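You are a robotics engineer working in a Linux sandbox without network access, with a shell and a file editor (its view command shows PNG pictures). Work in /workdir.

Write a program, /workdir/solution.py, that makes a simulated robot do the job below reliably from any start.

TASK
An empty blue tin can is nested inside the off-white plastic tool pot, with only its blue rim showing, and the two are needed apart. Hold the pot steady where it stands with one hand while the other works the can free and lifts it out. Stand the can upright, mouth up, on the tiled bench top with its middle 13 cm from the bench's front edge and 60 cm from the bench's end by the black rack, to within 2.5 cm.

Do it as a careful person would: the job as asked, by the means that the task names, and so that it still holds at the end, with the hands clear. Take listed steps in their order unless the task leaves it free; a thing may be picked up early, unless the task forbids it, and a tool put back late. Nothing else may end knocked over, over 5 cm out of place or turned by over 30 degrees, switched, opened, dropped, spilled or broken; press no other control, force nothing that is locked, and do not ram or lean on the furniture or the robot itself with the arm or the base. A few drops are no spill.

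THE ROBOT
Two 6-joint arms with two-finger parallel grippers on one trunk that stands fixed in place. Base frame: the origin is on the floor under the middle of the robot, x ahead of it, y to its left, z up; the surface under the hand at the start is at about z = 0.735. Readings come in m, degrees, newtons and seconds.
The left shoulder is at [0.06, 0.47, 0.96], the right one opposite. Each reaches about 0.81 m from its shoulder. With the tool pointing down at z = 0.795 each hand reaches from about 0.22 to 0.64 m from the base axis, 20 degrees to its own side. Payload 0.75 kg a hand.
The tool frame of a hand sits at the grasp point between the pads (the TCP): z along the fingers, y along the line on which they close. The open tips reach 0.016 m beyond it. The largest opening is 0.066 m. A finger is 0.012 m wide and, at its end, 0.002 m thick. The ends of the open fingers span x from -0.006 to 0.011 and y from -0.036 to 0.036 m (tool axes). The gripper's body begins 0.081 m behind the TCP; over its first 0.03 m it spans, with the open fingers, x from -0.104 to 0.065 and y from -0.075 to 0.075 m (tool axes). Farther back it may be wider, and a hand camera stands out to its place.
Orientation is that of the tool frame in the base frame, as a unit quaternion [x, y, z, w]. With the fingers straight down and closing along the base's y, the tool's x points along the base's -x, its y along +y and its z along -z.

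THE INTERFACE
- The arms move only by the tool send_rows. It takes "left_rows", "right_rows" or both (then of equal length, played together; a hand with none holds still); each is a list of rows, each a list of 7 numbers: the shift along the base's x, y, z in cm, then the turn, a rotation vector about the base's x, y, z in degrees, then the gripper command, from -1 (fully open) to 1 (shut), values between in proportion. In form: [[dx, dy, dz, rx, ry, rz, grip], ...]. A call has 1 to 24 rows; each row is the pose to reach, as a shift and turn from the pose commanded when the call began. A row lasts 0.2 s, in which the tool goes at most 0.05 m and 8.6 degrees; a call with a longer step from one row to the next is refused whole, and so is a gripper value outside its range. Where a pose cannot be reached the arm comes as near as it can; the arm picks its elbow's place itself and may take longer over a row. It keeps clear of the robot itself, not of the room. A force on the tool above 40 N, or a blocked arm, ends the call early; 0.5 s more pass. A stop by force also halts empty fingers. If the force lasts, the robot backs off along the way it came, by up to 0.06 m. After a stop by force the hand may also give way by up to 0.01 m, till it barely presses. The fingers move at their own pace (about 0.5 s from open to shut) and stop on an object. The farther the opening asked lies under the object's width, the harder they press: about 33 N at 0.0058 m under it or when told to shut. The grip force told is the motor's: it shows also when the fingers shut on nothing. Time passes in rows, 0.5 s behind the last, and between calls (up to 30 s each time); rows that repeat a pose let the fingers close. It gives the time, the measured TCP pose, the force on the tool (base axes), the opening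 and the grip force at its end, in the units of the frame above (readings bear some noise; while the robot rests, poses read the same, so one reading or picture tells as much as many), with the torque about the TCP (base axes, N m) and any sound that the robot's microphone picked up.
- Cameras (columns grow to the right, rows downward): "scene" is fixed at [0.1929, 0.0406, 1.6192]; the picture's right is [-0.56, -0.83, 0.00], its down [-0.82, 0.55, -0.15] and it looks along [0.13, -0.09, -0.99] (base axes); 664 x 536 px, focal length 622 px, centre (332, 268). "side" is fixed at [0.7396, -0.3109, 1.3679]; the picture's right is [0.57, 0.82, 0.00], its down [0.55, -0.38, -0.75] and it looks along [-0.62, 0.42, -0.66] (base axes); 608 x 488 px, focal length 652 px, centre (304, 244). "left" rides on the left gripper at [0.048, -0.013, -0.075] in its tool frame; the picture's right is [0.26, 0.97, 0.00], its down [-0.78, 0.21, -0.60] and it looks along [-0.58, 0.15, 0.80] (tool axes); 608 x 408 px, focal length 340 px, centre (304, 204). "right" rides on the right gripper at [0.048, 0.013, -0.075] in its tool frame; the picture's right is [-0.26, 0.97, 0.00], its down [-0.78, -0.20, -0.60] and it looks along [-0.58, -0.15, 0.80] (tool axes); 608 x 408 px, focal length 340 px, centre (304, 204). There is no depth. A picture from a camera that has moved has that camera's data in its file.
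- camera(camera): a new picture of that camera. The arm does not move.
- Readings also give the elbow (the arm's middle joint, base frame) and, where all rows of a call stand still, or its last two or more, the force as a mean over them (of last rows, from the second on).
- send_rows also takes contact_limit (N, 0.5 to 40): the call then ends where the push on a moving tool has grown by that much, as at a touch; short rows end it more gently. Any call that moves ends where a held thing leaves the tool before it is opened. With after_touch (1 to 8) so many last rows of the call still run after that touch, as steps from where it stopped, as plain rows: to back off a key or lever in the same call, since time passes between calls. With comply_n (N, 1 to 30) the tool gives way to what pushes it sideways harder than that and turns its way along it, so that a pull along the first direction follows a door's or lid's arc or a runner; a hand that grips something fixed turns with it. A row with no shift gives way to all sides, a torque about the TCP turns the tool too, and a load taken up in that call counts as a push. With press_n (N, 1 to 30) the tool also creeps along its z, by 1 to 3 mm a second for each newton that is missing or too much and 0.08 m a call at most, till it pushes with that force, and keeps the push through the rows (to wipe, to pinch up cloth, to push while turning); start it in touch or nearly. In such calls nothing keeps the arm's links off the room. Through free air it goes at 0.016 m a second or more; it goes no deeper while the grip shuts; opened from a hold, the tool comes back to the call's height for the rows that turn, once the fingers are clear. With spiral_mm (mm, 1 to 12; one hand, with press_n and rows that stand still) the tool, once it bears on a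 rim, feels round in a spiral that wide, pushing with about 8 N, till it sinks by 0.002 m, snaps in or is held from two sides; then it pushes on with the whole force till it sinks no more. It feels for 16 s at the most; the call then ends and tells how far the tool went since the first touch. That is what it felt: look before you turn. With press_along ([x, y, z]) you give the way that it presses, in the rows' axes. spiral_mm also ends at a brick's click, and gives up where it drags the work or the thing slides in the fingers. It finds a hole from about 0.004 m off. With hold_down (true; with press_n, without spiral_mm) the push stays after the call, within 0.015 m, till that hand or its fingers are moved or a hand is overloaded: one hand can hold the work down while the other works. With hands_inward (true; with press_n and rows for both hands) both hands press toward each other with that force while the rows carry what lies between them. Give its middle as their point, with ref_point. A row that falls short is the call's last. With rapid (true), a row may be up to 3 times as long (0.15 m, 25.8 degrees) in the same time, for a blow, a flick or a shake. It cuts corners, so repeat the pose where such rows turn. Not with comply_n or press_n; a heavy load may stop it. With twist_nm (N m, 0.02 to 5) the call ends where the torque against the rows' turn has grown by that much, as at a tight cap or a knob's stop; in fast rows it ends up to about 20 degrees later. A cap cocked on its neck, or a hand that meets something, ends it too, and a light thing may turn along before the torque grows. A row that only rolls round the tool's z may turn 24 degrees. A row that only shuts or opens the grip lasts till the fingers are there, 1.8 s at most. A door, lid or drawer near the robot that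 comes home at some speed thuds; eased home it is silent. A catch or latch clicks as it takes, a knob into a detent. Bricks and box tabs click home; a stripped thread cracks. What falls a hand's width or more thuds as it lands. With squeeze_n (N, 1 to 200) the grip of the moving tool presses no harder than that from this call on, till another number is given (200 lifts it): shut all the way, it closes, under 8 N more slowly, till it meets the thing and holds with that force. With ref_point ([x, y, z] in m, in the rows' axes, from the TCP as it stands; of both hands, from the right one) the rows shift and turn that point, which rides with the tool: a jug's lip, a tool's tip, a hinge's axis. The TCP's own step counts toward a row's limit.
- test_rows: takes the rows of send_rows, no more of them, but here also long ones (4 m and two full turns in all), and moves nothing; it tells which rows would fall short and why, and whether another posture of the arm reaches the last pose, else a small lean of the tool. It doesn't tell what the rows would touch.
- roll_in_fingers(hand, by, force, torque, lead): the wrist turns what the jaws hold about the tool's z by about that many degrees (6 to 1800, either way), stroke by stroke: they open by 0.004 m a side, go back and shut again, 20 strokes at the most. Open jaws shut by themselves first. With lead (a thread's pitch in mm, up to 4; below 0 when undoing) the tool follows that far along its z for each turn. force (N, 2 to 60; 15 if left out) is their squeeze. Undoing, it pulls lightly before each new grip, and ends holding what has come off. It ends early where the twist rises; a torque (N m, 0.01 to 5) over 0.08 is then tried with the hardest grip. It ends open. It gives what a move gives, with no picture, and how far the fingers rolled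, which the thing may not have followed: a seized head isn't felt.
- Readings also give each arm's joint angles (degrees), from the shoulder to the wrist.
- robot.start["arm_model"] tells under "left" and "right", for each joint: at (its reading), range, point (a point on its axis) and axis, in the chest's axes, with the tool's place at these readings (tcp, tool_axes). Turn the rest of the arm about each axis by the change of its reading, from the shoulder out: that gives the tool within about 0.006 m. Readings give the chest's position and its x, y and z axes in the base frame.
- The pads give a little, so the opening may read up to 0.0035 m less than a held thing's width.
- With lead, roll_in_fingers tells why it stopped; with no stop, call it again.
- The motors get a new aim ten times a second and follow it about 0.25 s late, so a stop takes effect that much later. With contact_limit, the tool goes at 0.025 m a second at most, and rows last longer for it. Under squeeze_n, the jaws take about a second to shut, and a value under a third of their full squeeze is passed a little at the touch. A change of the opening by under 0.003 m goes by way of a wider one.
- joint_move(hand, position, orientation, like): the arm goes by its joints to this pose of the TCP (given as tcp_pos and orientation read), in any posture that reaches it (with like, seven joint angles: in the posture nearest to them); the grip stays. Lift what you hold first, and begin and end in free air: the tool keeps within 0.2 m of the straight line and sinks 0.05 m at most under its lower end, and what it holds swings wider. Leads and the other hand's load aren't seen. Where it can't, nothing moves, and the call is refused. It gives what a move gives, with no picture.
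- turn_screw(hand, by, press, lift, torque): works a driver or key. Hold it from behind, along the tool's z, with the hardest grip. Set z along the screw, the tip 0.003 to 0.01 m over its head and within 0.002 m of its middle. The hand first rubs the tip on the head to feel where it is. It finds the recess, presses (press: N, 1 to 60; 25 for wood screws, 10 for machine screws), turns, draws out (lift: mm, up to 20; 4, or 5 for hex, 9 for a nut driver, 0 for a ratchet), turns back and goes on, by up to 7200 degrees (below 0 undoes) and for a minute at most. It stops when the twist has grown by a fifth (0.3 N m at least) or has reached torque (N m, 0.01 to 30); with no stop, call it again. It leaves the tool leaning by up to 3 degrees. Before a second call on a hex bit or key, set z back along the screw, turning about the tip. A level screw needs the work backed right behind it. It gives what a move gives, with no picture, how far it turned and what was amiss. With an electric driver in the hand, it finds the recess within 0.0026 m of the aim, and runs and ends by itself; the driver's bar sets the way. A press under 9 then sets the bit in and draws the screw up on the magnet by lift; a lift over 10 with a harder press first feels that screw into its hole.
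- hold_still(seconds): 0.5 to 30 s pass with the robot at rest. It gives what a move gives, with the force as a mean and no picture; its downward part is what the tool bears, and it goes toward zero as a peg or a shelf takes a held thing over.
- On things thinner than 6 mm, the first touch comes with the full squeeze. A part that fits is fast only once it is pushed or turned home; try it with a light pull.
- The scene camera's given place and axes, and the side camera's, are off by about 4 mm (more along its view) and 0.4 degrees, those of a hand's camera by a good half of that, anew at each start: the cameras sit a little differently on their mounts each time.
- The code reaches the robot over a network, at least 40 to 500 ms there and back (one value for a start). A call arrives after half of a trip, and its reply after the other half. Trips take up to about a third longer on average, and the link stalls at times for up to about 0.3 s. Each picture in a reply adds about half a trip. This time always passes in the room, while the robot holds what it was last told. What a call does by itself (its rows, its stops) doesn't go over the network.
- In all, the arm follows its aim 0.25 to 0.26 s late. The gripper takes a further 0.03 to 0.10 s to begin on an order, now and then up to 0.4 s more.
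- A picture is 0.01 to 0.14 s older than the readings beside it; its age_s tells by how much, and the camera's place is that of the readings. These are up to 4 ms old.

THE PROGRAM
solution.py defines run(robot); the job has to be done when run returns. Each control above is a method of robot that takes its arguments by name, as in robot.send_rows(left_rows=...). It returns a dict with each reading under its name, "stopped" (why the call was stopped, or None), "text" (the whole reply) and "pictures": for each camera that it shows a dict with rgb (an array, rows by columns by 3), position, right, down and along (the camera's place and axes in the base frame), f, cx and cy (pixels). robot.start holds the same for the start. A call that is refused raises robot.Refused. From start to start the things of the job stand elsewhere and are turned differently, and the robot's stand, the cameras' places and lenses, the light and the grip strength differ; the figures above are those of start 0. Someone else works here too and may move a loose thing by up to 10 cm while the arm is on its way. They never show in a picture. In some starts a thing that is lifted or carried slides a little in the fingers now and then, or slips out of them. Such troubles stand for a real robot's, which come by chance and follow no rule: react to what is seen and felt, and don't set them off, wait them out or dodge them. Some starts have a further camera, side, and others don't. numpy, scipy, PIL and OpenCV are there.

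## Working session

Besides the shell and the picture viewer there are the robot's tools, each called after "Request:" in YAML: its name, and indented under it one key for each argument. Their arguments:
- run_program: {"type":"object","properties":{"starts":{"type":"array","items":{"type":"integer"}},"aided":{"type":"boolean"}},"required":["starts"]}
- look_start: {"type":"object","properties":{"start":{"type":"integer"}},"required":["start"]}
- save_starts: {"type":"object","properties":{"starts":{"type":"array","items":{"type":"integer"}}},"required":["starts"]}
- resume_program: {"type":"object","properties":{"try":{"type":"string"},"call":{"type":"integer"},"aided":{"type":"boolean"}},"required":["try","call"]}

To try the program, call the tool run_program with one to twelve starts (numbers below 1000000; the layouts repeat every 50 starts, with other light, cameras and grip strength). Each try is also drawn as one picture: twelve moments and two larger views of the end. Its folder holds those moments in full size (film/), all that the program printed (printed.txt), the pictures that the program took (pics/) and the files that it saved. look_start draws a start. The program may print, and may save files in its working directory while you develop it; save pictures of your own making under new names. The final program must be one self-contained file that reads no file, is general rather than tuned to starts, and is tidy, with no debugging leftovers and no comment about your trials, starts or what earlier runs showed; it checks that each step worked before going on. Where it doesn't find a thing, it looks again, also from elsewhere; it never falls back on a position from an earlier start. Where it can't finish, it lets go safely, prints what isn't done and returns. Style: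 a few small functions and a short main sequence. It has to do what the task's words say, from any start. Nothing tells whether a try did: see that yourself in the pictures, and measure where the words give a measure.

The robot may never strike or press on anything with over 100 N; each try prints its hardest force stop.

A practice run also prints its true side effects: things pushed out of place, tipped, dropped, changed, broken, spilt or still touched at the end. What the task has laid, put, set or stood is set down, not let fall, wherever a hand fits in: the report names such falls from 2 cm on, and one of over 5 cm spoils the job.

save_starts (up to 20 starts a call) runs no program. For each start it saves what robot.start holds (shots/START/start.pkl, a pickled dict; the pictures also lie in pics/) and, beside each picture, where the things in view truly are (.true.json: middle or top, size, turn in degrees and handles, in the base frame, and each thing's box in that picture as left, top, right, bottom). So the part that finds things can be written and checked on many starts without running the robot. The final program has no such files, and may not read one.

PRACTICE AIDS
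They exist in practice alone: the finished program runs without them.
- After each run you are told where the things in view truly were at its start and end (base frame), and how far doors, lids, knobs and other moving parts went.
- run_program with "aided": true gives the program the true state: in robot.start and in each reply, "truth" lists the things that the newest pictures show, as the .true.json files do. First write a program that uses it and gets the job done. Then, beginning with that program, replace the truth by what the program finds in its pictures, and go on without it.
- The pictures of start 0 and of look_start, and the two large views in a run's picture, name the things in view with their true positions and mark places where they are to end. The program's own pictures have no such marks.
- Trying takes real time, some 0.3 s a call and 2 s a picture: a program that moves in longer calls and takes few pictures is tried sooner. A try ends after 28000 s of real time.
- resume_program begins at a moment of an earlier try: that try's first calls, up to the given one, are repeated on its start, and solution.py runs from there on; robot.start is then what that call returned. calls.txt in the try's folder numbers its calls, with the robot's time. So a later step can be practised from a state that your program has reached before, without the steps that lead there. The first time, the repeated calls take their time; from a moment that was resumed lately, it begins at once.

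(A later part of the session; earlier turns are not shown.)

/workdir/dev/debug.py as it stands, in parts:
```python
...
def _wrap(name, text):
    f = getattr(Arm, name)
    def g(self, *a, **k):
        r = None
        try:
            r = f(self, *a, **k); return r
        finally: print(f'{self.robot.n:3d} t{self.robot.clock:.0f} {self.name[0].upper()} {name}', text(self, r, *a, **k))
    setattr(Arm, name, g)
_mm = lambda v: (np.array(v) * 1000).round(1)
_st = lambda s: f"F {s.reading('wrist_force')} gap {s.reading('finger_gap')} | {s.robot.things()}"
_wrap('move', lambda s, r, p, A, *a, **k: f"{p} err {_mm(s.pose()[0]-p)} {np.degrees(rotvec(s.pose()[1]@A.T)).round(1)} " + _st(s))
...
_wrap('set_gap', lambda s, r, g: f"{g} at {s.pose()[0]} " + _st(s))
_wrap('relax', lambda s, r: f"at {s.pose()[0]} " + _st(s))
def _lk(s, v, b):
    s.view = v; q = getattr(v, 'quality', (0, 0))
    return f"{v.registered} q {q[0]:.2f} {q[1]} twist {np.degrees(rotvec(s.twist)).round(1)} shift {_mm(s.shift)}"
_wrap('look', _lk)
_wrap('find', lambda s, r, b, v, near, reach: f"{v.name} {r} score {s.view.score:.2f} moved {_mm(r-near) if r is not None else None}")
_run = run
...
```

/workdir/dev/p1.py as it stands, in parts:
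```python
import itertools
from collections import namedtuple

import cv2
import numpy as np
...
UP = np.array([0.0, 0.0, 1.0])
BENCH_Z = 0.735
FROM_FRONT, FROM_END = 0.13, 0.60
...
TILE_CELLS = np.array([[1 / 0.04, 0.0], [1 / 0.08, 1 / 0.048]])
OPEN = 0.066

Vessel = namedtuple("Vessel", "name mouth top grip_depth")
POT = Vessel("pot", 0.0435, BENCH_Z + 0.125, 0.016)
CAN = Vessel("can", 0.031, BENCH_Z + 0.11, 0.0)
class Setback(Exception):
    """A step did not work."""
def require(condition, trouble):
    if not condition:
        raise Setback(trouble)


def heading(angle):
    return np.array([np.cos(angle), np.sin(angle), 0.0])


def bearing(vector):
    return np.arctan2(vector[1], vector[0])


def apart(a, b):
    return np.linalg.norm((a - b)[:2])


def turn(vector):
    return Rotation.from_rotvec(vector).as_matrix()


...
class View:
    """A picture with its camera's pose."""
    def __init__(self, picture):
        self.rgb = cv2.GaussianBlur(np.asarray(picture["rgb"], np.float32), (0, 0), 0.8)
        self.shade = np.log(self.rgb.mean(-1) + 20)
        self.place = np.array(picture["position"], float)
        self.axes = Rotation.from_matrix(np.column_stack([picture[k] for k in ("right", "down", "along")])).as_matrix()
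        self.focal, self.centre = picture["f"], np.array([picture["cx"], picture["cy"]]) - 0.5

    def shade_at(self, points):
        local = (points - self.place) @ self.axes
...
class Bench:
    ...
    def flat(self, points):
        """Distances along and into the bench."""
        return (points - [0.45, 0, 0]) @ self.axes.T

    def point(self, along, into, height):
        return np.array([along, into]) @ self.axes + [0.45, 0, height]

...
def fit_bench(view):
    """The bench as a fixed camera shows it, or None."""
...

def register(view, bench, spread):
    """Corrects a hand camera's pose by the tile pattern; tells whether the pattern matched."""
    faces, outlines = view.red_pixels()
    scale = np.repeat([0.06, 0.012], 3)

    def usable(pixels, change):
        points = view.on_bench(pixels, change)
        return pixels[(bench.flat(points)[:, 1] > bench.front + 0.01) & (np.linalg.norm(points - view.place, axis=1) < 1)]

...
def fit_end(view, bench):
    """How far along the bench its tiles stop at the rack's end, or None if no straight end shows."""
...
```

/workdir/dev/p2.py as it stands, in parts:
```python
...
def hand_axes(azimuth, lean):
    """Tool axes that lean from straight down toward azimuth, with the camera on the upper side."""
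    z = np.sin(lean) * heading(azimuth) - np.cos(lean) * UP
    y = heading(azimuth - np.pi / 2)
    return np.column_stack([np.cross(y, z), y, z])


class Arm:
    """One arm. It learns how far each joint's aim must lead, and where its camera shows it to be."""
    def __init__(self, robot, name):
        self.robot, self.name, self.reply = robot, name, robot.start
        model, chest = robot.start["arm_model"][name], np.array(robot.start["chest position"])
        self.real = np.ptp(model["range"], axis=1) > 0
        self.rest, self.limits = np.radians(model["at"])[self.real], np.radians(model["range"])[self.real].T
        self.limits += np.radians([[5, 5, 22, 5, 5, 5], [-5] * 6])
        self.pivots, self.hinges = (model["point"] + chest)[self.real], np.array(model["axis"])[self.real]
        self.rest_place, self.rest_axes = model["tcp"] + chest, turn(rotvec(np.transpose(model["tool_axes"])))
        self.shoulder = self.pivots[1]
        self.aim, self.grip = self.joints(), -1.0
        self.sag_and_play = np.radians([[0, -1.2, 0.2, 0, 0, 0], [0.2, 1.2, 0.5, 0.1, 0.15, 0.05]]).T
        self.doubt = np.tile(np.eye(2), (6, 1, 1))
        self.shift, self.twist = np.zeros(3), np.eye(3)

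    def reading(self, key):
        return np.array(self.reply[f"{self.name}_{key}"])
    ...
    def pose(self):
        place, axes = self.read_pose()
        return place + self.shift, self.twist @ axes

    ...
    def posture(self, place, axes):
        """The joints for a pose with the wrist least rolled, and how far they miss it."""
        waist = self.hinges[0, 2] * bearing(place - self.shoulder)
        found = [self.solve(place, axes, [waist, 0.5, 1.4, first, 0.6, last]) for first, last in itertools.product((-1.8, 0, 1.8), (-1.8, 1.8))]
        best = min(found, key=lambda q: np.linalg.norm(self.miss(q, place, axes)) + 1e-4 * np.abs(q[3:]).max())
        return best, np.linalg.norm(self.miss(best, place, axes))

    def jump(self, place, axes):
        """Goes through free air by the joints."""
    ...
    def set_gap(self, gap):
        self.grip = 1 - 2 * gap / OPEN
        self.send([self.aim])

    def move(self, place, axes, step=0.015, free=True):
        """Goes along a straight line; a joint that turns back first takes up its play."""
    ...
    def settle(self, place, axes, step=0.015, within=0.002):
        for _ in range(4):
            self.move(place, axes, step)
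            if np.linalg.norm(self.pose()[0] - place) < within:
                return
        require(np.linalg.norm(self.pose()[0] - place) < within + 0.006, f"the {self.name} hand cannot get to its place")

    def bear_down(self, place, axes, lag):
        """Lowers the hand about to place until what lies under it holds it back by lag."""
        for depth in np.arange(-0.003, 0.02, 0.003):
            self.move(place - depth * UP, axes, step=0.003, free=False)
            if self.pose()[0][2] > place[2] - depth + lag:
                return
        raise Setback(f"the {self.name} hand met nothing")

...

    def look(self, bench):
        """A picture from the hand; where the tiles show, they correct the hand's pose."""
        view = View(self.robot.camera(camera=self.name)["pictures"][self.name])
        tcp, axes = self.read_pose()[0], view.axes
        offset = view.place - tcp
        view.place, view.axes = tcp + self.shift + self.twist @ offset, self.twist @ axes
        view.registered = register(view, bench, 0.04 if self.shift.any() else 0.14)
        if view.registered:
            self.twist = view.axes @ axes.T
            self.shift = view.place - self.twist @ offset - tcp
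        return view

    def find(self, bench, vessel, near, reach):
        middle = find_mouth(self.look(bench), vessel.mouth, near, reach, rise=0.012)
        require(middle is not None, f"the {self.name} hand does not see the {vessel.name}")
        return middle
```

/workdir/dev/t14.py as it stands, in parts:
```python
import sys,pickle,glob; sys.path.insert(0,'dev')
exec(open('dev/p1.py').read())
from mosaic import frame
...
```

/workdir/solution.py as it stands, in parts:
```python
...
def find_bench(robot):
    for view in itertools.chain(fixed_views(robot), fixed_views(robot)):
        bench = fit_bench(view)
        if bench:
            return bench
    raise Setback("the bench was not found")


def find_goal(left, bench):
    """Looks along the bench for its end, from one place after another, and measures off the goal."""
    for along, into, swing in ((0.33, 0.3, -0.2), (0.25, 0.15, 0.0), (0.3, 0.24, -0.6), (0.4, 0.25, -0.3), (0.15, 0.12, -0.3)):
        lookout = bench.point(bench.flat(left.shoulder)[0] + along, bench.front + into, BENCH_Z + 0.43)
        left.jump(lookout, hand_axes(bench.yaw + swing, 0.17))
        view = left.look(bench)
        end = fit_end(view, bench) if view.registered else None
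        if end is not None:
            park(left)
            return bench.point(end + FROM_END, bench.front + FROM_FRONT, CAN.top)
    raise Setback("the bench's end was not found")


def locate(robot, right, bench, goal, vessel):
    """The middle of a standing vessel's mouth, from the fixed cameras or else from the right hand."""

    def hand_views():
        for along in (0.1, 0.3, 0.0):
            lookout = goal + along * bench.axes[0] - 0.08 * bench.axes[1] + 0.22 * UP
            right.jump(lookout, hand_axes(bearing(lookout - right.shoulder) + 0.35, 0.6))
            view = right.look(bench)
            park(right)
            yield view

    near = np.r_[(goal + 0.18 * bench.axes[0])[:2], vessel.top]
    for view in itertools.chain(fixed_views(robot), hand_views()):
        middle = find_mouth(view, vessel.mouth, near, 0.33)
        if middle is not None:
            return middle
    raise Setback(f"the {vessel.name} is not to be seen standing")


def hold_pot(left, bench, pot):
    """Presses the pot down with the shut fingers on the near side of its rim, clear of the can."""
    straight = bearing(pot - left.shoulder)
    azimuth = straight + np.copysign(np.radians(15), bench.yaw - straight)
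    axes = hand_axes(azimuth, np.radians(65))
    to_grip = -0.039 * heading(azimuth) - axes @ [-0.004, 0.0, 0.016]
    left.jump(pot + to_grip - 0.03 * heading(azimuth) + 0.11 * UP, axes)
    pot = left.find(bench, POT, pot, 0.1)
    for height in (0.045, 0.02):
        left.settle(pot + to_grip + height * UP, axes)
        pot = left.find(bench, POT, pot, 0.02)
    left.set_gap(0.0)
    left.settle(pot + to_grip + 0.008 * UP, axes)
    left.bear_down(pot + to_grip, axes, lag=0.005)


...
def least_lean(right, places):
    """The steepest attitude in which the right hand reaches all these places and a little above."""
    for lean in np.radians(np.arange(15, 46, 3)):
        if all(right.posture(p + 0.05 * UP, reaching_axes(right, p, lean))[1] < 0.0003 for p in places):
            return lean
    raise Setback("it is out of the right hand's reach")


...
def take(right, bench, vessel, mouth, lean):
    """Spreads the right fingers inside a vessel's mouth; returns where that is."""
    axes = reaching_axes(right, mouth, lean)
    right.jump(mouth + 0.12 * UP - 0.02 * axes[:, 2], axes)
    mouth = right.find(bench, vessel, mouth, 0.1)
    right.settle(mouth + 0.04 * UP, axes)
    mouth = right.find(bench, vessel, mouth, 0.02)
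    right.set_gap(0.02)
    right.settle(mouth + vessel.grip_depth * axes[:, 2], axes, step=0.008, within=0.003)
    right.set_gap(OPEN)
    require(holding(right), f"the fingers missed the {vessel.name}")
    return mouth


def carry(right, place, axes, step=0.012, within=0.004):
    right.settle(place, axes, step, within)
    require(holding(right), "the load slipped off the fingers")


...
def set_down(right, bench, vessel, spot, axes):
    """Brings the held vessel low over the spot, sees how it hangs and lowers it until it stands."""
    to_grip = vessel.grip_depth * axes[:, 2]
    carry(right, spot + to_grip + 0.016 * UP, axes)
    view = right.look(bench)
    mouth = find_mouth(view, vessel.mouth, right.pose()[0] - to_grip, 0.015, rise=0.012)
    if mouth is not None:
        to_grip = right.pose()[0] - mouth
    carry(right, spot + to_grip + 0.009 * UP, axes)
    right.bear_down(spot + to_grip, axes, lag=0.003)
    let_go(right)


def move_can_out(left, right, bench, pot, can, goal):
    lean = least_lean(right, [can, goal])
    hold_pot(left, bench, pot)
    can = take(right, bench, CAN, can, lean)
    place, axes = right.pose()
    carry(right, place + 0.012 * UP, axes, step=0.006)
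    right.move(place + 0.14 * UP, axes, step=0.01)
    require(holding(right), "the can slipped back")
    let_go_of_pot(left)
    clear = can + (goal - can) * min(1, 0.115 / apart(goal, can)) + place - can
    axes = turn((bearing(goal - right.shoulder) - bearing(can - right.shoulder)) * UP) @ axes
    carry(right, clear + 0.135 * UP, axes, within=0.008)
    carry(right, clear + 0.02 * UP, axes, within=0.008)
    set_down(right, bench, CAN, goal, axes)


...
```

```bash
cd /workdir && cp dev/p2.py dev/p2_old.py && cp dev/p3.py dev/p3_old.py && python3 - <<'E'
import re
p=open('dev/p1.py').read()
p=p.replace("""        self.focal, self.centre = picture["f"], np.array([picture["cx"], picture["cy"]]) - 0.5
""","""        self.focal, self.centre = picture["f"], np.array([picture["cx"], picture["cy"]]) - 0.5
        self.registered = False
""")
p=p.replace("from collections import namedtuple\n","from collections import namedtuple\nfrom types import SimpleNamespace\n")
p=p.replace("OPEN = 0.066\n","OPEN = 0.066\nLEFT_REACH = 0.825\n")
open('dev/p1.py','w').write(p)

p=open('dev/p2.py').read()
a=p.index("    def bear_down"); b=p.index("    def look")
p=p[:a]+'''    def bear_down(self, place, axes, beyond=0.012):
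        """Lowers the hand about to place, until what lies under it holds it back."""
        for depth in np.arange(0, beyond + 0.009, 0.004):
            self.move(place - depth * UP, axes, step=0.003, free=False)
            if self.pose()[0][2] > place[2] - depth + 0.0065:
                return
        raise Setback(f"the {self.name} hand met nothing")

'''+p[b:]
p=p.replace("def look(self, bench):","def look(self):").replace("register(view, bench,","register(view, self.bench,")
p=p.replace("def find(self, bench, vessel","def find(self, vessel").replace("self.look(bench)","self.look()")
p=p.replace("""        self.shift, self.twist = np.zeros(3), np.eye(3)

    def reading""","""        self.shift, self.twist, self.bench = np.zeros(3), np.eye(3), None

    def reading""")
open('dev/p2.py','w').write(p)

p=open('dev/debug.py').read()
p=p.replace("""_wrap('relax', lambda s, r: f"at {s.pose()[0]} " + _st(s))\n""","")
p=p.replace("def _lk(s, v, b):","def _lk(s, v):").replace("lambda s, r, b, v, near, reach","lambda s, r, v, near, reach")
p+='''
_fm = find_mouth
def find_mouth(view, radius, near, reach, rise=0.0):
    r = _fm(view, radius, near, reach, rise); print('     mouth', radius, r, 'score %.2f' % view.score); return r
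_fg = find_goal
def find_goal(*a):
    r = _fg(*a); print('     GOAL', r); return r
'''
open('dev/debug.py','w').write(p)
E
cat > dev/p3.py <<'E'


# The steps of the job


def fixed_views(robot):
    for name in ("scene", "side"):
        if name in robot.start["pictures"]:
            yield View(robot.camera(camera=name)["pictures"][name])


def holding(arm):
    return arm.grip == -1 and arm.reading("finger_gap") < OPEN - 0.003


def park(arm):
    """Draws the empty hand up from its work, opens it and takes it out of the cameras' way."""
    place, axes = arm.pose()
    home = arm.shoulder + [0.28, 0.0, 0.13]
    if place[2] < POT.top + 0.08:
        arm.move(place + 0.012 * UP, axes, step=0.006)
        arm.move(place + 0.06 * (UP - axes[:, 2]), axes)
    if arm.grip > -1:
        arm.set_gap(OPEN)
    if np.linalg.norm(place - home) > 0.03:
        arm.jump(home, hand_axes(np.radians(-90 if arm.name == "left" else 90), 0.0))


def find_bench(robot):
    for view in itertools.chain(fixed_views(robot), fixed_views(robot)):
        bench = fit_bench(view)
        if bench:
            return bench
    raise Setback("the bench was not found")


def find_goal(left):
    """Looks along the bench for its end, from one place after another, and measures off the goal."""
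    bench = left.bench
    for along, into, swing in ((0.33, 0.3, -0.2), (0.25, 0.15, 0.0), (0.3, 0.24, -0.6), (0.4, 0.25, -0.3), (0.15, 0.12, -0.3)):
        lookout = bench.point(bench.flat(left.shoulder)[0] + along, bench.front + into, BENCH_Z + 0.43)
        left.jump(lookout, hand_axes(bench.yaw + swing, 0.17))
        view = left.look()
        end = fit_end(view, bench) if view.registered else None
        if end is not None:
            park(left)
            return bench.point(end + FROM_END, bench.front + FROM_FRONT, CAN.top)
    raise Setback("the bench's end was not found")


def locate(right, goal, vessel):
    """The middle of a standing vessel's mouth, from the fixed cameras or else from the right hand."""
    along, into = right.bench.axes

    def hand_views():
        for distance in (0.1, 0.3, 0.0):
            lookout = goal + distance * along - 0.08 * into + 0.22 * UP
            right.jump(lookout, hand_axes(bearing(lookout - right.shoulder) + 0.35, 0.6))
            view = right.look()
            park(right)
            yield view

    near = np.r_[(goal + 0.18 * along)[:2], vessel.top]
    for view in itertools.chain(fixed_views(right.robot), hand_views()):
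        middle = find_mouth(view, vessel.mouth, near, 0.33)
        if middle is not None:
            return middle
    raise Setback(f"the {vessel.name} is not to be seen standing")


def hold_pot(left, pot):
    """Presses the pot down with the shut fingers on the near side of its rim, clear of the can."""
    straight = bearing(pot - left.shoulder)
    azimuth = straight + np.copysign(np.radians(15), left.bench.yaw - straight)
    axes = hand_axes(azimuth, np.radians(65))
    to_grip = -0.039 * heading(azimuth) - axes @ [-0.004, 0.0, 0.016]
    left.jump(pot + to_grip - 0.03 * heading(azimuth) + 0.11 * UP, axes)
    pot = left.find(POT, pot, 0.1)
    for height in (0.045, 0.02):
        left.settle(pot + to_grip + height * UP, axes)
        pot = left.find(POT, pot, 0.02)
    left.set_gap(0.0)
    left.settle(pot + to_grip + 0.008 * UP, axes)
    left.bear_down(pot + to_grip, axes)
    return pot


def reaching_axes(right, place, lean):
    return hand_axes(bearing(place - right.shoulder) + np.radians(20), lean)


def least_lean(right, places):
    """The steepest attitude in which the right hand reaches all these places and a little above."""
    for lean in np.radians(np.arange(15, 46, 3)):
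        if all(right.posture(p + 0.05 * UP, reaching_axes(right, p, lean))[1] < 0.0003 for p in places):
            return lean
    raise Setback("it is out of the right hand's reach")


def take(right, vessel, mouth, lean):
    """Spreads the right fingers inside a vessel's mouth; returns where that is."""
    axes = reaching_axes(right, mouth, lean)
    right.jump(mouth + 0.12 * UP - 0.02 * axes[:, 2], axes)
    mouth = right.find(vessel, mouth, 0.1)
    right.settle(mouth + 0.04 * UP, axes)
    mouth = right.find(vessel, mouth, 0.02)
    right.set_gap(0.02)
    right.settle(mouth + vessel.grip_depth * axes[:, 2], axes, step=0.008, within=0.003)
    right.set_gap(OPEN)
    require(holding(right), f"the fingers missed the {vessel.name}")
    return mouth


def carry(right, place, axes, step=0.012, within=0.004):
    right.settle(place, axes, step, within)
    require(holding(right), "the load slipped off the fingers")


def let_go(right, place, axes, beyond=0.012):
    right.bear_down(place, axes, beyond)
    right.set_gap(0.02)
    park(right)


def set_down(right, vessel, spot, axes):
    """Brings the held vessel low over the spot, sees how it hangs and lowers it until it stands."""
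    to_grip = vessel.grip_depth * axes[:, 2]
    carry(right, spot + to_grip + 0.018 * UP, axes)
    mouth = find_mouth(right.look(), vessel.mouth, right.pose()[0] - to_grip, 0.015, rise=0.012)
    if mouth is not None:
        to_grip = right.pose()[0] - mouth
    carry(right, spot + to_grip + 0.01 * UP, axes)
    let_go(right, spot + to_grip, axes)


def draw_nearer(left, right, pot, can, reach):
    """Slides a pot that the left hand cannot reach toward it, by the can inside; returns where it stood."""
    way = heading(bearing(left.shoulder - pot))
    slide, slack = (apart(pot, left.shoulder) - reach + 0.015) * way, 0.009 * way
    pot = pot - can + take(right, CAN, can, least_lean(right, [can, can + slide]))
    place, axes = right.pose()
    middle = np.r_[pot[:2], place[2]]
    carry(right, place + 0.008 * UP, axes, step=0.006)
    carry(right, middle + slide + slack + 0.008 * UP, axes, step=0.006)
    carry(right, middle + slide - slack / 2 + 0.008 * UP, axes, step=0.006)
    let_go(right, middle + slide - slack / 2, axes)
    return np.r_[pot[:2], POT.top]


def move_can_out(left, right, pot, can, goal):
    lean = least_lean(right, [can, goal])
    held = hold_pot(left, pot)
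    rest = left.reading("tcp_pos")
    ease = (pot - can) * [1, 1, 0] + 0.004 * heading(bearing(left.pose()[1][:, 2]))
    can = take(right, CAN, can + held - pot, lean)
    require(np.linalg.norm(right.reply["left_tcp_pos"] - rest) < 0.005, "the left fingers slid off the pot")
    place, axes = right.pose()
    carry(right, place + ease + 0.012 * UP, axes, step=0.006)
    right.move(place + ease + 0.14 * UP, axes, step=0.01)
    require(holding(right), "the can slipped back")
    park(left)
    clear = place + (goal - can) * min(1, 0.115 / apart(goal, can))
    axes = turn((bearing(goal - right.shoulder) - bearing(can - right.shoulder)) * UP) @ axes
    carry(right, clear + 0.135 * UP, axes, within=0.008)
    carry(right, clear + 0.02 * UP, axes, within=0.008)
    set_down(right, CAN, goal, axes)


def shift(right, vessel, mouth, spot):
    take(right, vessel, mouth, least_lean(right, [mouth, spot]))
    place, axes = right.pose()
    carry(right, place + 0.018 * UP, axes, step=0.006)
    set_down(right, vessel, spot, axes)


def clear_away(left, right):
    """Sets down whatever the right hand holds, where it is, and parks both hands."""
    if holding(right):
        place, axes = right.pose()
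        low = np.r_[place[:2], min(place[2], CAN.top + 0.01)]
        right.bear_down(low, axes, beyond=0.03)
    if right.grip == -1 and right.pose()[0][2] < POT.top + 0.02:
        right.set_gap(0.02)
    park(right)
    park(left)


def advance(left, right, job):
    """Looks at how things stand and does the next step; true when none is left."""
    if job.goal is None:
        left.bench = right.bench = find_bench(left.robot)
        job.goal = find_goal(left)
    job.left_to_do = "taking the can out of the pot and standing it at its place"
    pot, can = locate(right, job.goal, POT), locate(right, job.goal, CAN)
    if apart(pot, can) < 0.04 and apart(pot, left.shoulder) > job.reach:
        stood = draw_nearer(left, right, pot, can, job.reach)
        job.home = stood if job.home is None else job.home
    elif apart(pot, can) < 0.04:
        move_can_out(left, right, pot, can, job.goal)
    elif apart(can, job.goal) > 0.013:
        shift(right, CAN, can, job.goal)
    elif job.home is not None and apart(pot, job.home) > 0.013:
        shift(right, POT, pot, job.home)
    else:
        return True
    return False


def run(robot):
    left, right = Arm(robot, "left"), Arm(robot, "right")
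    job = SimpleNamespace(goal=None, home=None, reach=LEFT_REACH)
    for _ in range(6):
        try:
            clear_away(left, right)
            if advance(left, right, job):
                print("Done")
                return
        except (Setback, robot.Refused) as trouble:
            print(f"Setback: {trouble}")
    clear_away(left, right)
    print("Not done")
E
cat > dev/build.sh <<'E'
cd /workdir && cat dev/p1.py dev/p2.py dev/p3.py dev/debug.py > solution.py && python3 -c "import ast;ast.parse(open('solution.py').read())" && python3 -c "import solution" && echo built
E
sh dev/build.sh
```

```text
built
```

Request:
run_program:
  starts: [0,1,3,32,33,46]
  aided: true

```text
start 0: the program ran to its end; ended at 101 s after 54 calls; force stops 0; side effects: none; picture: runs/014_start0/film.png
truly, at the start (base frame, m): white tool pot middle [0.438, -0.099, 0.798], turned -45.0 degrees; blue tool can middle [0.442, -0.103, 0.794], turned -45.0 degrees; tiled bench top top [0.813, -0.389, 0.735], turned -45.0 degrees; green carrier bag middle [0.581, 0.209, 0.762]; brown scrap board middle [0.58, 0.24, 0.746], turned -70.0 degrees; yellow scrap board middle [0.651, 0.195, 0.758], turned -13.0 degrees; key scrap board middle [0.651, 0.163, 0.746], turned -35.0 degrees
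truly, at the end (base frame, m): white tool pot middle [0.439, -0.099, 0.798], turned -45.0 degrees; blue tool can middle [0.356, 0.067, 0.79], turned -26.0 degrees
 ] gap 0.066 | pot [0.439, -0.099, 0.798] y-45.0 t0; can [0.444, -0.104, 0.935] y-45.0 t2;
 39 t72 L jump [0.3401 0.47   1.0901] err [-0.7  3.  -4.2] q [  0.2 -14.6   0.  100.7  -1.1  94.5  90.3] lean 0
 40 t75 R move [0.3887 0.0076 0.9809] err [-1.   1.8 -4.7] [-0.1  0.5  0.6] F [-15.5 -21.1  -9.5] gap 0.0425 | pot [0.439, -0.099, 0.798] y-45.0 t0; can [0.393, -0.002, 0.919] y-26.0 t3;
 41 t79 R move [0.3887 0.0076 0.8659] err [-0.7  0.2 -0.8] [-0.5  0.1  0. ] F [ 0.1 -0.9  3.7] gap 0.0426 | pot [0.439, -0.099, 0.798] y-45.0 t0; can [0.392, -0.005, 0.808] y-27.0 t3;
 42 t82 R move [0.3535 0.0757 0.863 ] err [-0.1 -0.1  2.9] [ 0.4  0.1 -0.2] F [-12.9 -25.   -4. ] gap 0.0427 | pot [0.439, -0.099, 0.798] y-45.0 t0; can [0.359, 0.063, 0.808] y-27.0 t3;
 43 t82 R look True q 1.00 23027 twist [-3.3  0.5  0.3] shift [ 3.1  0.  -6.3]
     mouth 0.031 [0.357 0.072 0.863] score 0.68
 44 t84 R move [0.3513 0.0756 0.8563] err [-0.6  1.1 -0.2] [0.1 0.1 0. ] F [-11.7 -20.4  -1.5] gap 0.0428 | pot [0.439, -0.099, 0.798] y-45.0 t0; can [0.354, 0.068, 0.8] y-26.0 t3;
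 45 t86 R move [0.3513 0.0756 0.8463] err [-0.5  1.7  1.4] [ 0.5 -0.1 -0.1] F [10.4 15.8 12. ] gap 0.043 | pot [0.439, -0.099, 0.798] y-45.0 t0; can [0.354, 0.068, 0.792] y-26.0 t3;
 46 t88 R move [0.3513 0.0756 0.8423] err [-0.2  1.3  5.3] [ 0.6  0.  -0.1] F [5.1 8.  9.7] gap 0.043 | pot [0.439, -0.099, 0.798] y-45.0 t0; can [0.354, 0.068, 0.791] y-26.0 t3;
 47 t90 R move [0.3513 0.0756 0.8383] err [0.5 1.5 9. ] [ 0.8 -0.1 -0.7] F [ 2.6  4.3 13.9] gap 0.0431 | pot [0.439, -0.099, 0.798] y-45.0 t0; can [0.355, 0.068, 0.791] y-26.0 t2;
 48 t91 R set_gap 0.02 at [0.3523 0.0752 0.8388] F [-4.8 -8.2  2.4] gap 0.0202 | pot [0.439, -0.099, 0.798] y-45.0 t0; can [0.356, 0.067, 0.79] y-26.0 t0;
 49 t93 R move [0.3523 0.0752 0.8508] err [0.2 1.6 1.8] [0.6 0.  0.1] F [ 6.  11.8 -8. ] gap 0.0202 | pot [0.439, -0.099, 0.798] y-45.0 t0; can [0.356, 0.067, 0.79] y-26.0 t0;
 50 t96 R move [0.3501 0.0597 0.9567] err [-1.  -0.5  0.5] [-0.   0.1  0.6] F [-0.1  0.7 -7.3] gap 0.0202 | pot [0.439, -0.099, 0.798] y-45.0 t0; can [0.356, 0.067, 0.79] y-26.0 t0;
 51 t97 R set_gap 0.066 at [0.3502 0.059  0.9607] F [15.1 25.7  3.1] gap 0.066 | pot [0.439, -0.099, 0.798] y-45.0 t0; can [0.356, 0.067, 0.79] y-26.0 t0;
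 52 t99 R jump [ 0.3401 -0.47    1.0901] err [3.4 1.6 3.6] q [  0.2 -14.7   0.   99.3   0.2  94.4  90.5] lean 0
     mouth 0.0435 [ 0.4376 -0.0942  0.86  ] score 0.95
     mouth 0.031 [0.3555 0.0705 0.845 ] score 0.86
Done

start 1: the program ran to its end; ended at 101 s after 58 calls; force stops 0; side effects: none; picture: runs/014_start1/film.png
truly, at the start (base frame, m): white tool pot middle [0.434, -0.033, 0.798], turned -45.0 degrees; blue tool can middle [0.438, -0.036, 0.794], turned -45.0 degrees; tiled bench top top [0.813, -0.318, 0.735], turned -45.0 degrees; green carrier bag middle [0.581, 0.279, 0.762]; brown scrap board middle [0.58, 0.311, 0.746], turned -70.0 degrees; yellow scrap board middle [0.651, 0.266, 0.758], turned -13.0 degrees; key scrap board middle [0.651, 0.233, 0.746], turned -35.0 degrees
truly, at the end (base frame, m): white tool pot middle [0.437, -0.034, 0.798], turned -43.0 degrees; blue tool can middle [0.352, 0.144, 0.79], turned -22.0 degrees; white woven sack middle [0.621, 0.67, 0.846], turned -45.0 degrees
0.066 | pot [0.437, -0.034, 0.798] y-43.0 t0; can [0.444, -0.038, 0.938] y-42.0 t5;
 43 t75 L jump [0.3402 0.4701 1.09  ] err [-2.9 -1.1 -4.6] q [  0.5 -14.4   0.  100.6  -0.3  95.3  89.7] lean 0
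 44 t78 R move [0.3872 0.0756 0.9841] err [ 1.5  0.6 -4.7] [-0.1  0.2  0. ] F [-18.9 -24.   -8.5] gap 0.0501 | pot [0.437, -0.034, 0.798] y-43.0 t0; can [0.391, 0.076, 0.915] y-23.0 t5;
 45 t82 R move [0.3872 0.0756 0.8691] err [-0.1 -0.2  0.1] [ 0.2 -0.   0.1] F [4.5 5.  3.9] gap 0.0501 | pot [0.437, -0.034, 0.798] y-43.0 t0; can [0.387, 0.075, 0.805] y-22.0 t6;
 46 t84 R move [0.3547 0.1444 0.863 ] err [ 0.6 -2.  -1.5] [-0.  -0.1  0. ] F [-17.6 -29.3  -2.8] gap 0.0501 | pot [0.437, -0.034, 0.798] y-43.0 t0; can [0.358, 0.141, 0.796] y-22.0 t5;
 47 t84 R look True q 0.99 31919 twist [-3.6 -3.8  6. ] shift [-1.8  4.5 -9.6]
     mouth 0.031 [0.3568 0.1423 0.8508] score 0.73
 48 t86 R move [0.3535 0.1421 0.8635] err [ 1.2 -1.2 -0.4] [-0.   0.4 -0.6] F [-18.4 -30.4  -3.5] gap 0.0501 | pot [0.437, -0.034, 0.798] y-43.0 t0; can [0.355, 0.142, 0.8] y-22.0 t5;
 49 t88 R move [0.3535 0.1421 0.8535] err [-0.5  0.3  2. ] [ 0.   0.1 -0.5] F [ 0.  -0.9  5.9] gap 0.0504 | pot [0.437, -0.034, 0.798] y-43.0 t0; can [0.353, 0.141, 0.792] y-22.0 t3;
 50 t90 R move [0.3535 0.1421 0.8495] err [-0.2  2.2  5.4] [ 0.7  0.  -0.2] F [ 8.  13.8  8.1] gap 0.0504 | pot [0.437, -0.034, 0.798] y-43.0 t0; can [0.353, 0.142, 0.791] y-22.0 t2;
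 51 t91 R move [0.3535 0.1421 0.8455] err [-0.2  3.2  9.3] [ 1.  -0.2 -0.2] F [ 8.9 16.1 10.1] gap 0.0504 | pot [0.437, -0.034, 0.798] y-43.0 t0; can [0.353, 0.143, 0.791] y-22.0 t2;
 52 t92 R set_gap 0.02 at [0.353  0.1427 0.8465] F [4.2 8.2 4.2] gap 0.0195 | pot [0.437, -0.034, 0.798] y-43.0 t0; can [0.352, 0.144, 0.79] y-22.0 t0;
 53 t94 R move [0.353  0.1427 0.8585] err [2.1 1.6 3.4] [ 0.3 -0.1 -0.5] F [-3.1 -4.3 -8.5] gap 0.0195 | pot [0.437, -0.034, 0.798] y-43.0 t0; can [0.352, 0.144, 0.79] y-22.0 t0;
 54 t97 R move [0.3502 0.1123 0.9581] err [-2.3  0.8  0.5] [0.1 0.1 0.5] F [12.4 19.8 -0.4] gap 0.0195 | pot [0.437, -0.034, 0.798] y-43.0 t0; can [0.352, 0.144, 0.79] y-22.0 t0;
 55 t98 R set_gap 0.066 at [0.348  0.1117 0.958 ] F [ 7.6 14.4 -0.7] gap 0.066 | pot [0.437, -0.034, 0.798] y-43.0 t0; can [0.352, 0.144, 0.79] y-22.0 t0;
 56 t100 R jump [ 0.3402 -0.4699  1.09  ] err [2.4 1.9 5. ] q [  0.3 -15.2   0.   99.5   0.3  94.2  90.3] lean 0
     mouth 0.0435 [ 0.4363 -0.0286  0.86  ] score 0.97
     mouth 0.031 [0.3506 0.148  0.845 ] score 0.92
Done

start 3: the program ran to its end; ended at 243 s after 139 calls; force stops 6, the hardest at 40 N; side effects: none; picture: runs/014_start3/film.png
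truly, at the start (base frame, m): white tool pot middle [0.613, -0.132, 0.798], turned -45.0 degrees; blue tool can middle [0.617, -0.136, 0.794], turned -45.0 degrees; tiled bench top top [0.849, -0.354, 0.735], turned -45.0 degrees; green carrier bag middle [0.616, 0.244, 0.762]; brown scrap board middle [0.615, 0.276, 0.746], turned -70.0 degrees; key scrap board middle [0.686, 0.198, 0.746], turned -35.0 degrees
truly, at the end (base frame, m): white tool pot middle [0.613, -0.132, 0.798], turned -45.0 degrees; blue tool can middle [0.617, -0.136, 0.794], turned -45.0 degrees; tiled bench top top [0.849, -0.354, 0.735], turned -45.0 degrees; white woven sack middle [0.656, 0.635, 0.846], turned -45.0 degrees
truly, parts that move: long nose pliers handle turns from 0 (shut) to 32 (open) degrees: 0 at the start, 0 to 0 on the way, 0 at the end
6121 -0.1375  0.844 ] score 0.94 moved [-1.1 -1.2 -2.2]
127 t221 R move [ 0.6121 -0.1375  0.884 ] err [ 8.9  3.2 18.5] [ 1.3 -2.3 -0. ] F [-19.   -8.8   1.3] gap 0.0658 | pot [0.613, -0.132, 0.798] y-45.0 t0; can [0.617, -0.136, 0.794] y-45.0 t0;
128 t223 R move [ 0.6121 -0.1375  0.884 ] err [ 0.1 -0.3 -0.5] [-0.3 -0.1  0.1] F [24.4 12.6  0.3] gap 0.0658 | pot [0.613, -0.132, 0.798] y-45.0 t0; can [0.617, -0.136, 0.794] y-45.0 t0;
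129 t223 R look True q 0.99 20525 twist [-2.4 -2.3  2.3] shift [-0.2  7.2  0.1]
     mouth 0.031 [ 0.6157 -0.1337  0.8491] score 0.95
129 t223 R find can [ 0.6157 -0.1337  0.8491] score 0.95 moved [3.6 3.8 5.1]
130 t225 R set_gap 0.02 at [ 0.6186 -0.1307  0.8856] F [ 5.9  3.4 -2.3] gap 0.0204 | pot [0.613, -0.132, 0.798] y-45.0 t0; can [0.617, -0.136, 0.794] y-45.0 t0;
131 t226 R move [ 0.6157 -0.1337  0.8491] err [-1.5  0.   4.5] [-1.4  1.7  0.5] F [-19.8  -9.3  -4. ] gap 0.0204 | pot [0.613, -0.132, 0.798] y-45.0 t0; can [0.617, -0.136, 0.794] y-45.0 t0;
Setback: the right arm was stopped: stopped in row 5 (right hand): the force on the tool passed its limit at 40 N (the readings are from after the stop); the commanded pose is now the measured one
132 t228 R move [ 0.6142 -0.1337  0.8656] err [-1.6 -1.2 -4.7] [-0.7  0.7  0.3] F [-1.6 -1.4 -7.3] gap 0.0204 | pot [0.613, -0.132, 0.798] y-45.0 t0; can [0.617, -0.136, 0.794] y-45.0 t0;
133 t231 R move [ 0.6007 -0.1514  0.9693] err [ 0.7 -0.1 -3.1] [-0.1  0.2  0. ] F [ -3.4  -1.5 -10.1] gap 0.0204 | pot [0.613, -0.132, 0.798] y-45.0 t0; can [0.617, -0.136, 0.794] y-45.0 t0;
134 t232 R set_gap 0.066 at [ 0.6015 -0.1521  0.9696] F [-7.1 -2.9 -9.3] gap 0.0659 | pot [0.613, -0.132, 0.798] y-45.0 t0; can [0.617, -0.136, 0.794] y-45.0 t0;
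135 t234 R jump [ 0.34 -0.47  1.09] err [-0.9  1.1  4.4] q [  0.2 -15.5   0.   99.9   0.   94.6  90.2] lean 0
136 t236 L move [ 0.5637 -0.1021  0.8877] err [ 0.8 -1.5 10. ] [-0.6 -0.5 -0. ] F [ 2.7 -2.5 -8.2] gap 0.0 | pot [0.613, -0.132, 0.798] y-45.0 t0; can [0.617, -0.136, 0.794] y-45.0 t0;
137 t238 L move [ 0.5217 -0.0653  0.9575] err [ 0.3 -3.1 11.3] [-0.7 -0.8 -0.6] F [ 13.1 -14.7  -9.5] gap 0.0 | pot [0.613, -0.132, 0.798] y-45.0 t0; can [0.617, -0.136, 0.794] y-45.0 t0;
138 t240 L set_gap 0.066 at [ 0.5205 -0.0687  0.9682] F [  9.3 -10.3  -8.4] gap 0.0657 | pot [0.613, -0.132, 0.798] y-45.0 t0; can [0.617, -0.136, 0.794] y-45.0 t0;
139 t243 L jump [0.34 0.47 1.09] err [-0.3  4.4 -3.3] q [  0.1 -14.5   0.  100.5  -1.4  94.6  91.6] lean 0
Not done

start 32: the program ran to its end; ended at 206 s after 110 calls; force stops 1, the hardest at 40 N; side effects: none; picture: runs/014_start32/film.png
truly, at the start (base frame, m): white tool pot middle [0.646, -0.235, 0.798], turned -45.0 degrees; blue tool can middle [0.649, -0.239, 0.794], turned -45.0 degrees; tiled bench top top [0.849, -0.424, 0.735], turned -45.0 degrees; green carrier bag middle [0.616, 0.173, 0.762]; brown scrap board middle [0.615, 0.205, 0.746], turned -70.0 degrees; yellow scrap board middle [0.686, 0.16, 0.758], turned -13.0 degrees; key scrap board middle [0.686, 0.127, 0.746], turned -35.0 degrees
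truly, at the end (base frame, m): white tool pot middle [0.648, -0.23, 0.798], turned -60.0 degrees; blue tool can middle [0.394, 0.038, 0.79], turned -33.0 degrees; white woven sack middle [0.656, 0.564, 0.846], turned -45.0 degrees
truly, parts that move: red clip jaw turns from 0 (shut) to 28 (open) degrees: -0 at the start, -0 to -0 on the way, -0 at the end; black clip jaw turns from 0 (shut) to 28 (open) degrees: -0 at the start, -0 to -0 on the way, -0 at the end; long nose pliers handle turns from 0 (shut) to 32 (open) degrees: 0 at the start, 0 to 0 on the way, 0 at the end
 move [ 0.6446 -0.2355  0.8626] err [-1.3  1.5  0.6] [-0.2  0.2  0. ] F [-32.3 -10.   -1. ] gap 0.0601 | pot [0.645, -0.232, 0.801] y-59.0 t5; can [0.394, 0.038, 0.79] y-33.0 t0;
 96 t185 R look True q 1.00 22947 twist [ 2.8  1.9 -2.7] shift [ 3.2 -6.7  7.5]
     mouth 0.0435 None score 0.47
 97 t187 R move [ 0.6446 -0.2355  0.8546] err [2.  5.2 8.3] [ 0.9 -0.8  0. ] F [15.3  6.5 10.9] gap 0.0602 | pot [0.645, -0.23, 0.8] y-59.0 t4; can [0.394, 0.038, 0.79] y-33.0 t0;
 98 t189 R move [ 0.6446 -0.2355  0.8546] err [1.6 4.5 8.4] [ 0.9 -1.  -0.4] F [26.2 13.2 14.2] gap 0.0602 | pot [0.645, -0.23, 0.8] y-60.0 t4; can [0.394, 0.038, 0.79] y-33.0 t0;
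 99 t190 R move [ 0.6446 -0.2355  0.8546] err [1.8 4.2 8.3] [ 0.9 -0.9 -0.7] F [-18.9  -4.1   9.8] gap 0.0602 | pot [0.645, -0.231, 0.8] y-60.0 t4; can [0.394, 0.038, 0.79] y-33.0 t0;
100 t192 R move [ 0.6446 -0.2355  0.8546] err [2.3 4.  7.9] [ 0.8 -0.9 -0.9] F [23.7 14.6 20.2] gap 0.0602 | pot [0.645, -0.231, 0.8] y-60.0 t3; can [0.394, 0.038, 0.79] y-33.0 t0;
101 t194 R move [ 0.6446 -0.2355  0.8446] err [ 4.   4.5 18.6] [ 0.9 -1.5 -1.1] F [-21.9  -8.3  -0.5] gap 0.0607 | pot [0.646, -0.231, 0.799] y-60.0 t3; can [0.394, 0.038, 0.79] y-33.0 t0;
Setback: the right arm was stopped: stopped in row 7 (right hand): the force on the tool passed its limit at 40 N (the readings are from after the stop); the commanded pose is now the measured one
102 t196 R move [ 0.6486 -0.231   0.855 ] err [ 3.  -0.3  9.7] [ 0.9 -0.7 -0.5] F [17.4  4.5 22.1] gap 0.0631 | pot [0.648, -0.229, 0.798] y-60.0 t1; can [0.394, 0.038, 0.79] y-33.0 t0;
103 t197 R set_gap 0.02 at [ 0.6474 -0.2329  0.8441] F [-3.8 -2.2  6.4] gap 0.0202 | pot [0.648, -0.23, 0.798] y-60.0 t0; can [0.394, 0.038, 0.79] y-33.0 t0;
104 t199 R move [ 0.6474 -0.2329  0.8561] err [1.2 1.2 1.9] [-0.1 -0.4  0.3] F [-1.2 -0.4 -8.8] gap 0.0202 | pot [0.648, -0.23, 0.798] y-60.0 t0; can [0.394, 0.038, 0.79] y-33.0 t0;
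105 t201 R move [ 0.6364 -0.2464  0.9616] err [ 0.5 -1.4  2.9] [ 0.1 -0.1 -0.5] F [-2.2  0.3 -8.1] gap 0.0202 | pot [0.648, -0.23, 0.798] y-60.0 t0; can [0.394, 0.038, 0.79] y-33.0 t0;
106 t202 R set_gap 0.066 at [ 0.6375 -0.2482  0.967 ] F [27.5  9.9  2.8] gap 0.066 | pot [0.648, -0.23, 0.798] y-60.0 t0; can [0.394, 0.038, 0.79] y-33.0 t0;
107 t205 R jump [ 0.3399 -0.47    1.09  ] err [ 2.4 -5.1 -6.8] q [ -0.4 -13.8   0.  100.4  -0.9  94.4  88.7] lean 0
     mouth 0.0435 [ 0.6452 -0.2323  0.86  ] score 0.92
     mouth 0.031 [0.3938 0.036  0.845 ] score 0.72
Done

start 33: the program crashed; ended at 106 s after 68 calls; force stops 0; side effects: tool pot is still touched; picture: runs/014_start33/film.png
truly, at the start (base frame, m): white tool pot middle [0.526, 0.059, 0.798], turned -45.0 degrees; blue tool can middle [0.53, 0.056, 0.794], turned -45.0 degrees; tiled bench top top [0.813, -0.318, 0.735], turned -45.0 degrees; green carrier bag middle [0.581, 0.279, 0.762]; brown scrap board middle [0.58, 0.311, 0.746], turned -70.0 degrees; yellow scrap board middle [0.651, 0.266, 0.758], turned -13.0 degrees; key scrap board middle [0.651, 0.233, 0.746], turned -35.0 degrees
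truly, at the end (base frame, m): white tool pot middle [0.527, 0.055, 0.798], turned -49.0 degrees; blue tool can middle [0.527, 0.05, 0.794], turned -37.0 degrees; green carrier bag middle [0.581, 0.279, 0.762]; key scrap board middle [0.651, 0.233, 0.746], turned -35.0 degrees; yellow scrap board middle [0.651, 0.266, 0.758], turned -13.0 degrees; brown scrap board middle [0.58, 0.311, 0.746], turned -70.0 degrees; long nose pliers handle middle [0.866, 0.216, 0.785], turned to 0.0 degrees (shut 0.0, open 32.0); long nose pliers middle [0.891, 0.211, 0.785], turned -53.0 degrees; stored circuit board middle [0.799, 0.349, 0.754], turned -45.0 degrees; stored circuit board middle [0.709, 0.436, 0.755], turned -48.0 degrees; black multimeter lead middle [0.952, 0.113, 0.776]
truly, parts that move: long nose pliers handle turns from 0 (shut) to 32 (open) degrees: 0 at the start, 0 to 0 on the way, 0 at the end
106 R move [0.5362 0.0522 0.8779] err [  0.   0. -12.] [0. 0. 0.] F [ 3.6  4.2 -6.8] gap 0.0201 | pot [0.527, 0.055, 0.798] y-49.0 t0; can [0.527, 0.05, 0.794] y-37.0 t0;
Setback: row 1 steps farther than a row can; nothing moved
 62 t106 R move [0.5362 0.0522 0.8779] err [  0.   0. -12.] [0. 0. 0.] F [ 3.6  4.2 -6.8] gap 0.0201 | pot [0.527, 0.055, 0.798] y-49.0 t0; can [0.527, 0.05, 0.794] y-37.0 t0;
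Setback: row 1 steps farther than a row can; nothing moved
 62 t106 R move [0.5362 0.0522 0.8779] err [  0.   0. -12.] [0. 0. 0.] F [ 3.6  4.2 -6.8] gap 0.0201 | pot [0.527, 0.055, 0.798] y-49.0 t0; can [0.527, 0.05, 0.794] y-37.0 t0;
Setback: row 1 steps farther than a row can; nothing moved
 62 t106 R move [0.5362 0.0522 0.8779] err [  0.   0. -12.] [0. 0. 0.] F [ 3.6  4.2 -6.8] gap 0.0201 | pot [0.527, 0.055, 0.798] y-49.0 t0; can [0.527, 0.05, 0.794] y-37.0 t0;
Setback: row 1 steps farther than a row can; nothing moved
 62 t106 R move [0.5362 0.0522 0.8779] err [  0.   0. -12.] [0. 0. 0.] F [ 3.6  4.2 -6.8] gap 0.0201 | pot [0.527, 0.055, 0.798] y-49.0 t0; can [0.527, 0.05, 0.794] y-37.0 t0;
Traceback (most recent call last):
  File "solution.py", line 642, in run
    try: _run(Spy(robot))
         ~~~~^^^^^^^^^^^^
  File "solution.py", line 605, in run
    clear_away(left, right)
    ~~~~~~~~~~^^^^^^^^^^^^^
  File "solution.py", line 569, in clear_away
    park(right)
    ~~~~^^^^^^^
  File "solution.py", line 406, in park
    arm.move(place + 0.012 * UP, axes, step=0.006)
    ~~~~~~~~^^^^^^^^^^^^^^^^^^^^^^^^^^^^^^^^^^^^^^
  File "solution.py", line 627, in g
    r = f(self, *a, **k); return r
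  File "solution.py", line 340, in move
    self.send(aims[1:] + aims[-1:] * 2)
    ~~~~~~~~~^^^^^^^^^^^^^^^^^^^^^^^^^^
  File "solution.py", line 316, in send
    self.reply = self.robot.send_rows(**{f"{self.name}_rows": rows})
                 ~~~~~~~~~~~~~~~~~~~~^^^^^^^^^^^^^^^^^^^^^^^^^^^^^^^
  File "solution.py", line 617, in call
    r = getattr(s._r, name)(**k); LOG.append((name, k, r)); s.n += 1
Refused: row 1 steps farther than a row can; nothing moved

start 46: the program ran to its end; ended at 111 s after 56 calls; force stops 0; side effects: none; picture: runs/014_start46/film.png
truly, at the start (base frame, m): white tool pot middle [0.312, -0.08, 0.798], turned -90.0 degrees; blue tool can middle [0.312, -0.085, 0.794], turned -90.0 degrees; tiled bench top top [0.4, -0.55, 0.735], turned -90.0 degrees; green carrier bag middle [0.658, 0.037, 0.762]; brown scrap board middle [0.68, 0.06, 0.746], turned -115.0 degrees
truly, at the end (base frame, m): white tool pot middle [0.314, -0.082, 0.798], turned -88.0 degrees; blue tool can middle [0.404, 0.098, 0.79], turned -86.0 degrees; tiled bench top top [0.4, -0.55, 0.735], turned -90.0 degrees; soldering gun plug middle [0.568, -0.625, 0.773], turned -99.0 degrees; power strip switch middle [0.599, -0.63, 0.765], turned to 12.0 degrees (shut -12.0, open 12.0)
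truly, parts that move: cooker less key slides from 0 (shut) to 1 (open) mm: -0 at the start, -0 to -0 on the way, -0 at the end; cooker more key slides from 0 (shut) to 1 (open) mm: -0 at the start, -0 to -0 on the way, -0 at the end; cooker rice key slides from 0 (shut) to 1 (open) mm: -0 at the start, -0 to -0 on the way, -0 at the end; cooker timer key slides from 0 (shut) to 1 (open) mm: -0 at the start, -0 to -0 on the way, -0 at the end; cooker soup key slides from 0 (shut) to 1 (open) mm: -0 at the start, -0 to -0 on the way, -0 at the end; power strip switch turns from -12 (shut) to 12 (open) degrees: 12 at the start, 12 to 12 on the way, 12 at the end
] lean 0
 41 t83 R move [0.3663 0.0343 0.987 ] err [  0.3  -0.1 -10.7] [-0.5  0.5  0.3] F [-11.3 -17.5  -6.5] gap 0.0405 | pot [0.314, -0.082, 0.798] y-88.0 t0; can [0.36, 0.02, 0.916] y-83.0 t2;
 42 t85 R move [0.3663 0.0343 0.987 ] err [-1.  -0.6 -4.2] [-0.2  0.3  0.7] F [  0.1   0.8 -11.9] gap 0.0405 | pot [0.314, -0.082, 0.798] y-88.0 t0; can [0.359, 0.02, 0.922] y-83.0 t3;
 43 t88 R move [0.3663 0.0343 0.872 ] err [-1.1  1.3  1.5] [-0.1  0.1  0.3] F [3.2 4.  4.6] gap 0.0405 | pot [0.314, -0.082, 0.798] y-88.0 t0; can [0.362, 0.021, 0.813] y-84.0 t3;
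 44 t91 R move [0.4022 0.1049 0.863 ] err [ 0.7  0.4 -0.6] [0.4 0.  0.2] F [-18.5 -29.1  -2. ] gap 0.0405 | pot [0.314, -0.082, 0.798] y-88.0 t0; can [0.4, 0.092, 0.802] y-83.0 t4;
 45 t91 R look True q 1.00 26590 twist [ 1.9  3.5 -3.6] shift [2.1 2.5 6.1]
     mouth 0.031 [0.3987 0.0975 0.8554] score 0.63
 46 t94 R move [0.4015 0.1087 0.8616] err [-1.   0.4  1.2] [-0.2  0.  -0.1] F [-21.4 -32.9  -3.2] gap 0.0408 | pot [0.314, -0.082, 0.798] y-88.0 t0; can [0.4, 0.098, 0.802] y-86.0 t3;
 47 t96 R move [0.4015 0.1087 0.8516] err [ 2.8 -1.1 -0. ] [ 0.  -0.2 -0.3] F [-1.5 -1.7  7. ] gap 0.041 | pot [0.314, -0.082, 0.798] y-88.0 t0; can [0.405, 0.096, 0.791] y-86.0 t2;
 48 t97 R move [0.4015 0.1087 0.8476] err [ 2.5 -0.6  3.9] [ 0.3 -0.2  0.1] F [-18.2 -28.9   4.8] gap 0.041 | pot [0.314, -0.082, 0.798] y-88.0 t0; can [0.404, 0.096, 0.791] y-86.0 t2;
 49 t99 R move [0.4015 0.1087 0.8436] err [2.5 2.6 7.7] [ 1.1 -0.8  0. ] F [12.6 20.5 10.9] gap 0.041 | pot [0.314, -0.082, 0.798] y-88.0 t0; can [0.405, 0.098, 0.79] y-86.0 t1;
 50 t101 R set_gap 0.02 at [0.4019 0.1099 0.8444] F [-0.1 -1.3  3.4] gap 0.0203 | pot [0.314, -0.082, 0.798] y-88.0 t0; can [0.404, 0.098, 0.79] y-86.0 t0;
 51 t103 R move [0.4019 0.1099 0.8564] err [-0.3  1.1  1.7] [ 0.2 -0.1 -0.1] F [-0.1 -1.  -8.6] gap 0.0203 | pot [0.314, -0.082, 0.798] y-88.0 t0; can [0.404, 0.098, 0.79] y-86.0 t0;
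 52 t106 R move [0.3967 0.0823 0.9574] err [ 1.9 -0.3  3.3] [ 0.1 -0.   0.3] F [ 2.3  4.7 -7.3] gap 0.0203 | pot [0.314, -0.082, 0.798] y-88.0 t0; can [0.404, 0.098, 0.79] y-86.0 t0;
 53 t107 R set_gap 0.066 at [0.3995 0.082  0.9659] F [-3.  -3.2 -8. ] gap 0.066 | pot [0.314, -0.082, 0.798] y-88.0 t0; can [0.404, 0.098, 0.79] y-86.0 t0;
 54 t110 R jump [ 0.34   -0.47    1.0901] err [2.9 1.5 1.3] q [ -0.1 -15.2   0.  100.3   0.5  93.4  89.9] lean 0
     mouth 0.0435 [ 0.3158 -0.075   0.86  ] score 0.95
     mouth 0.031 [0.4067 0.1066 0.845 ] score 0.86
Done
```

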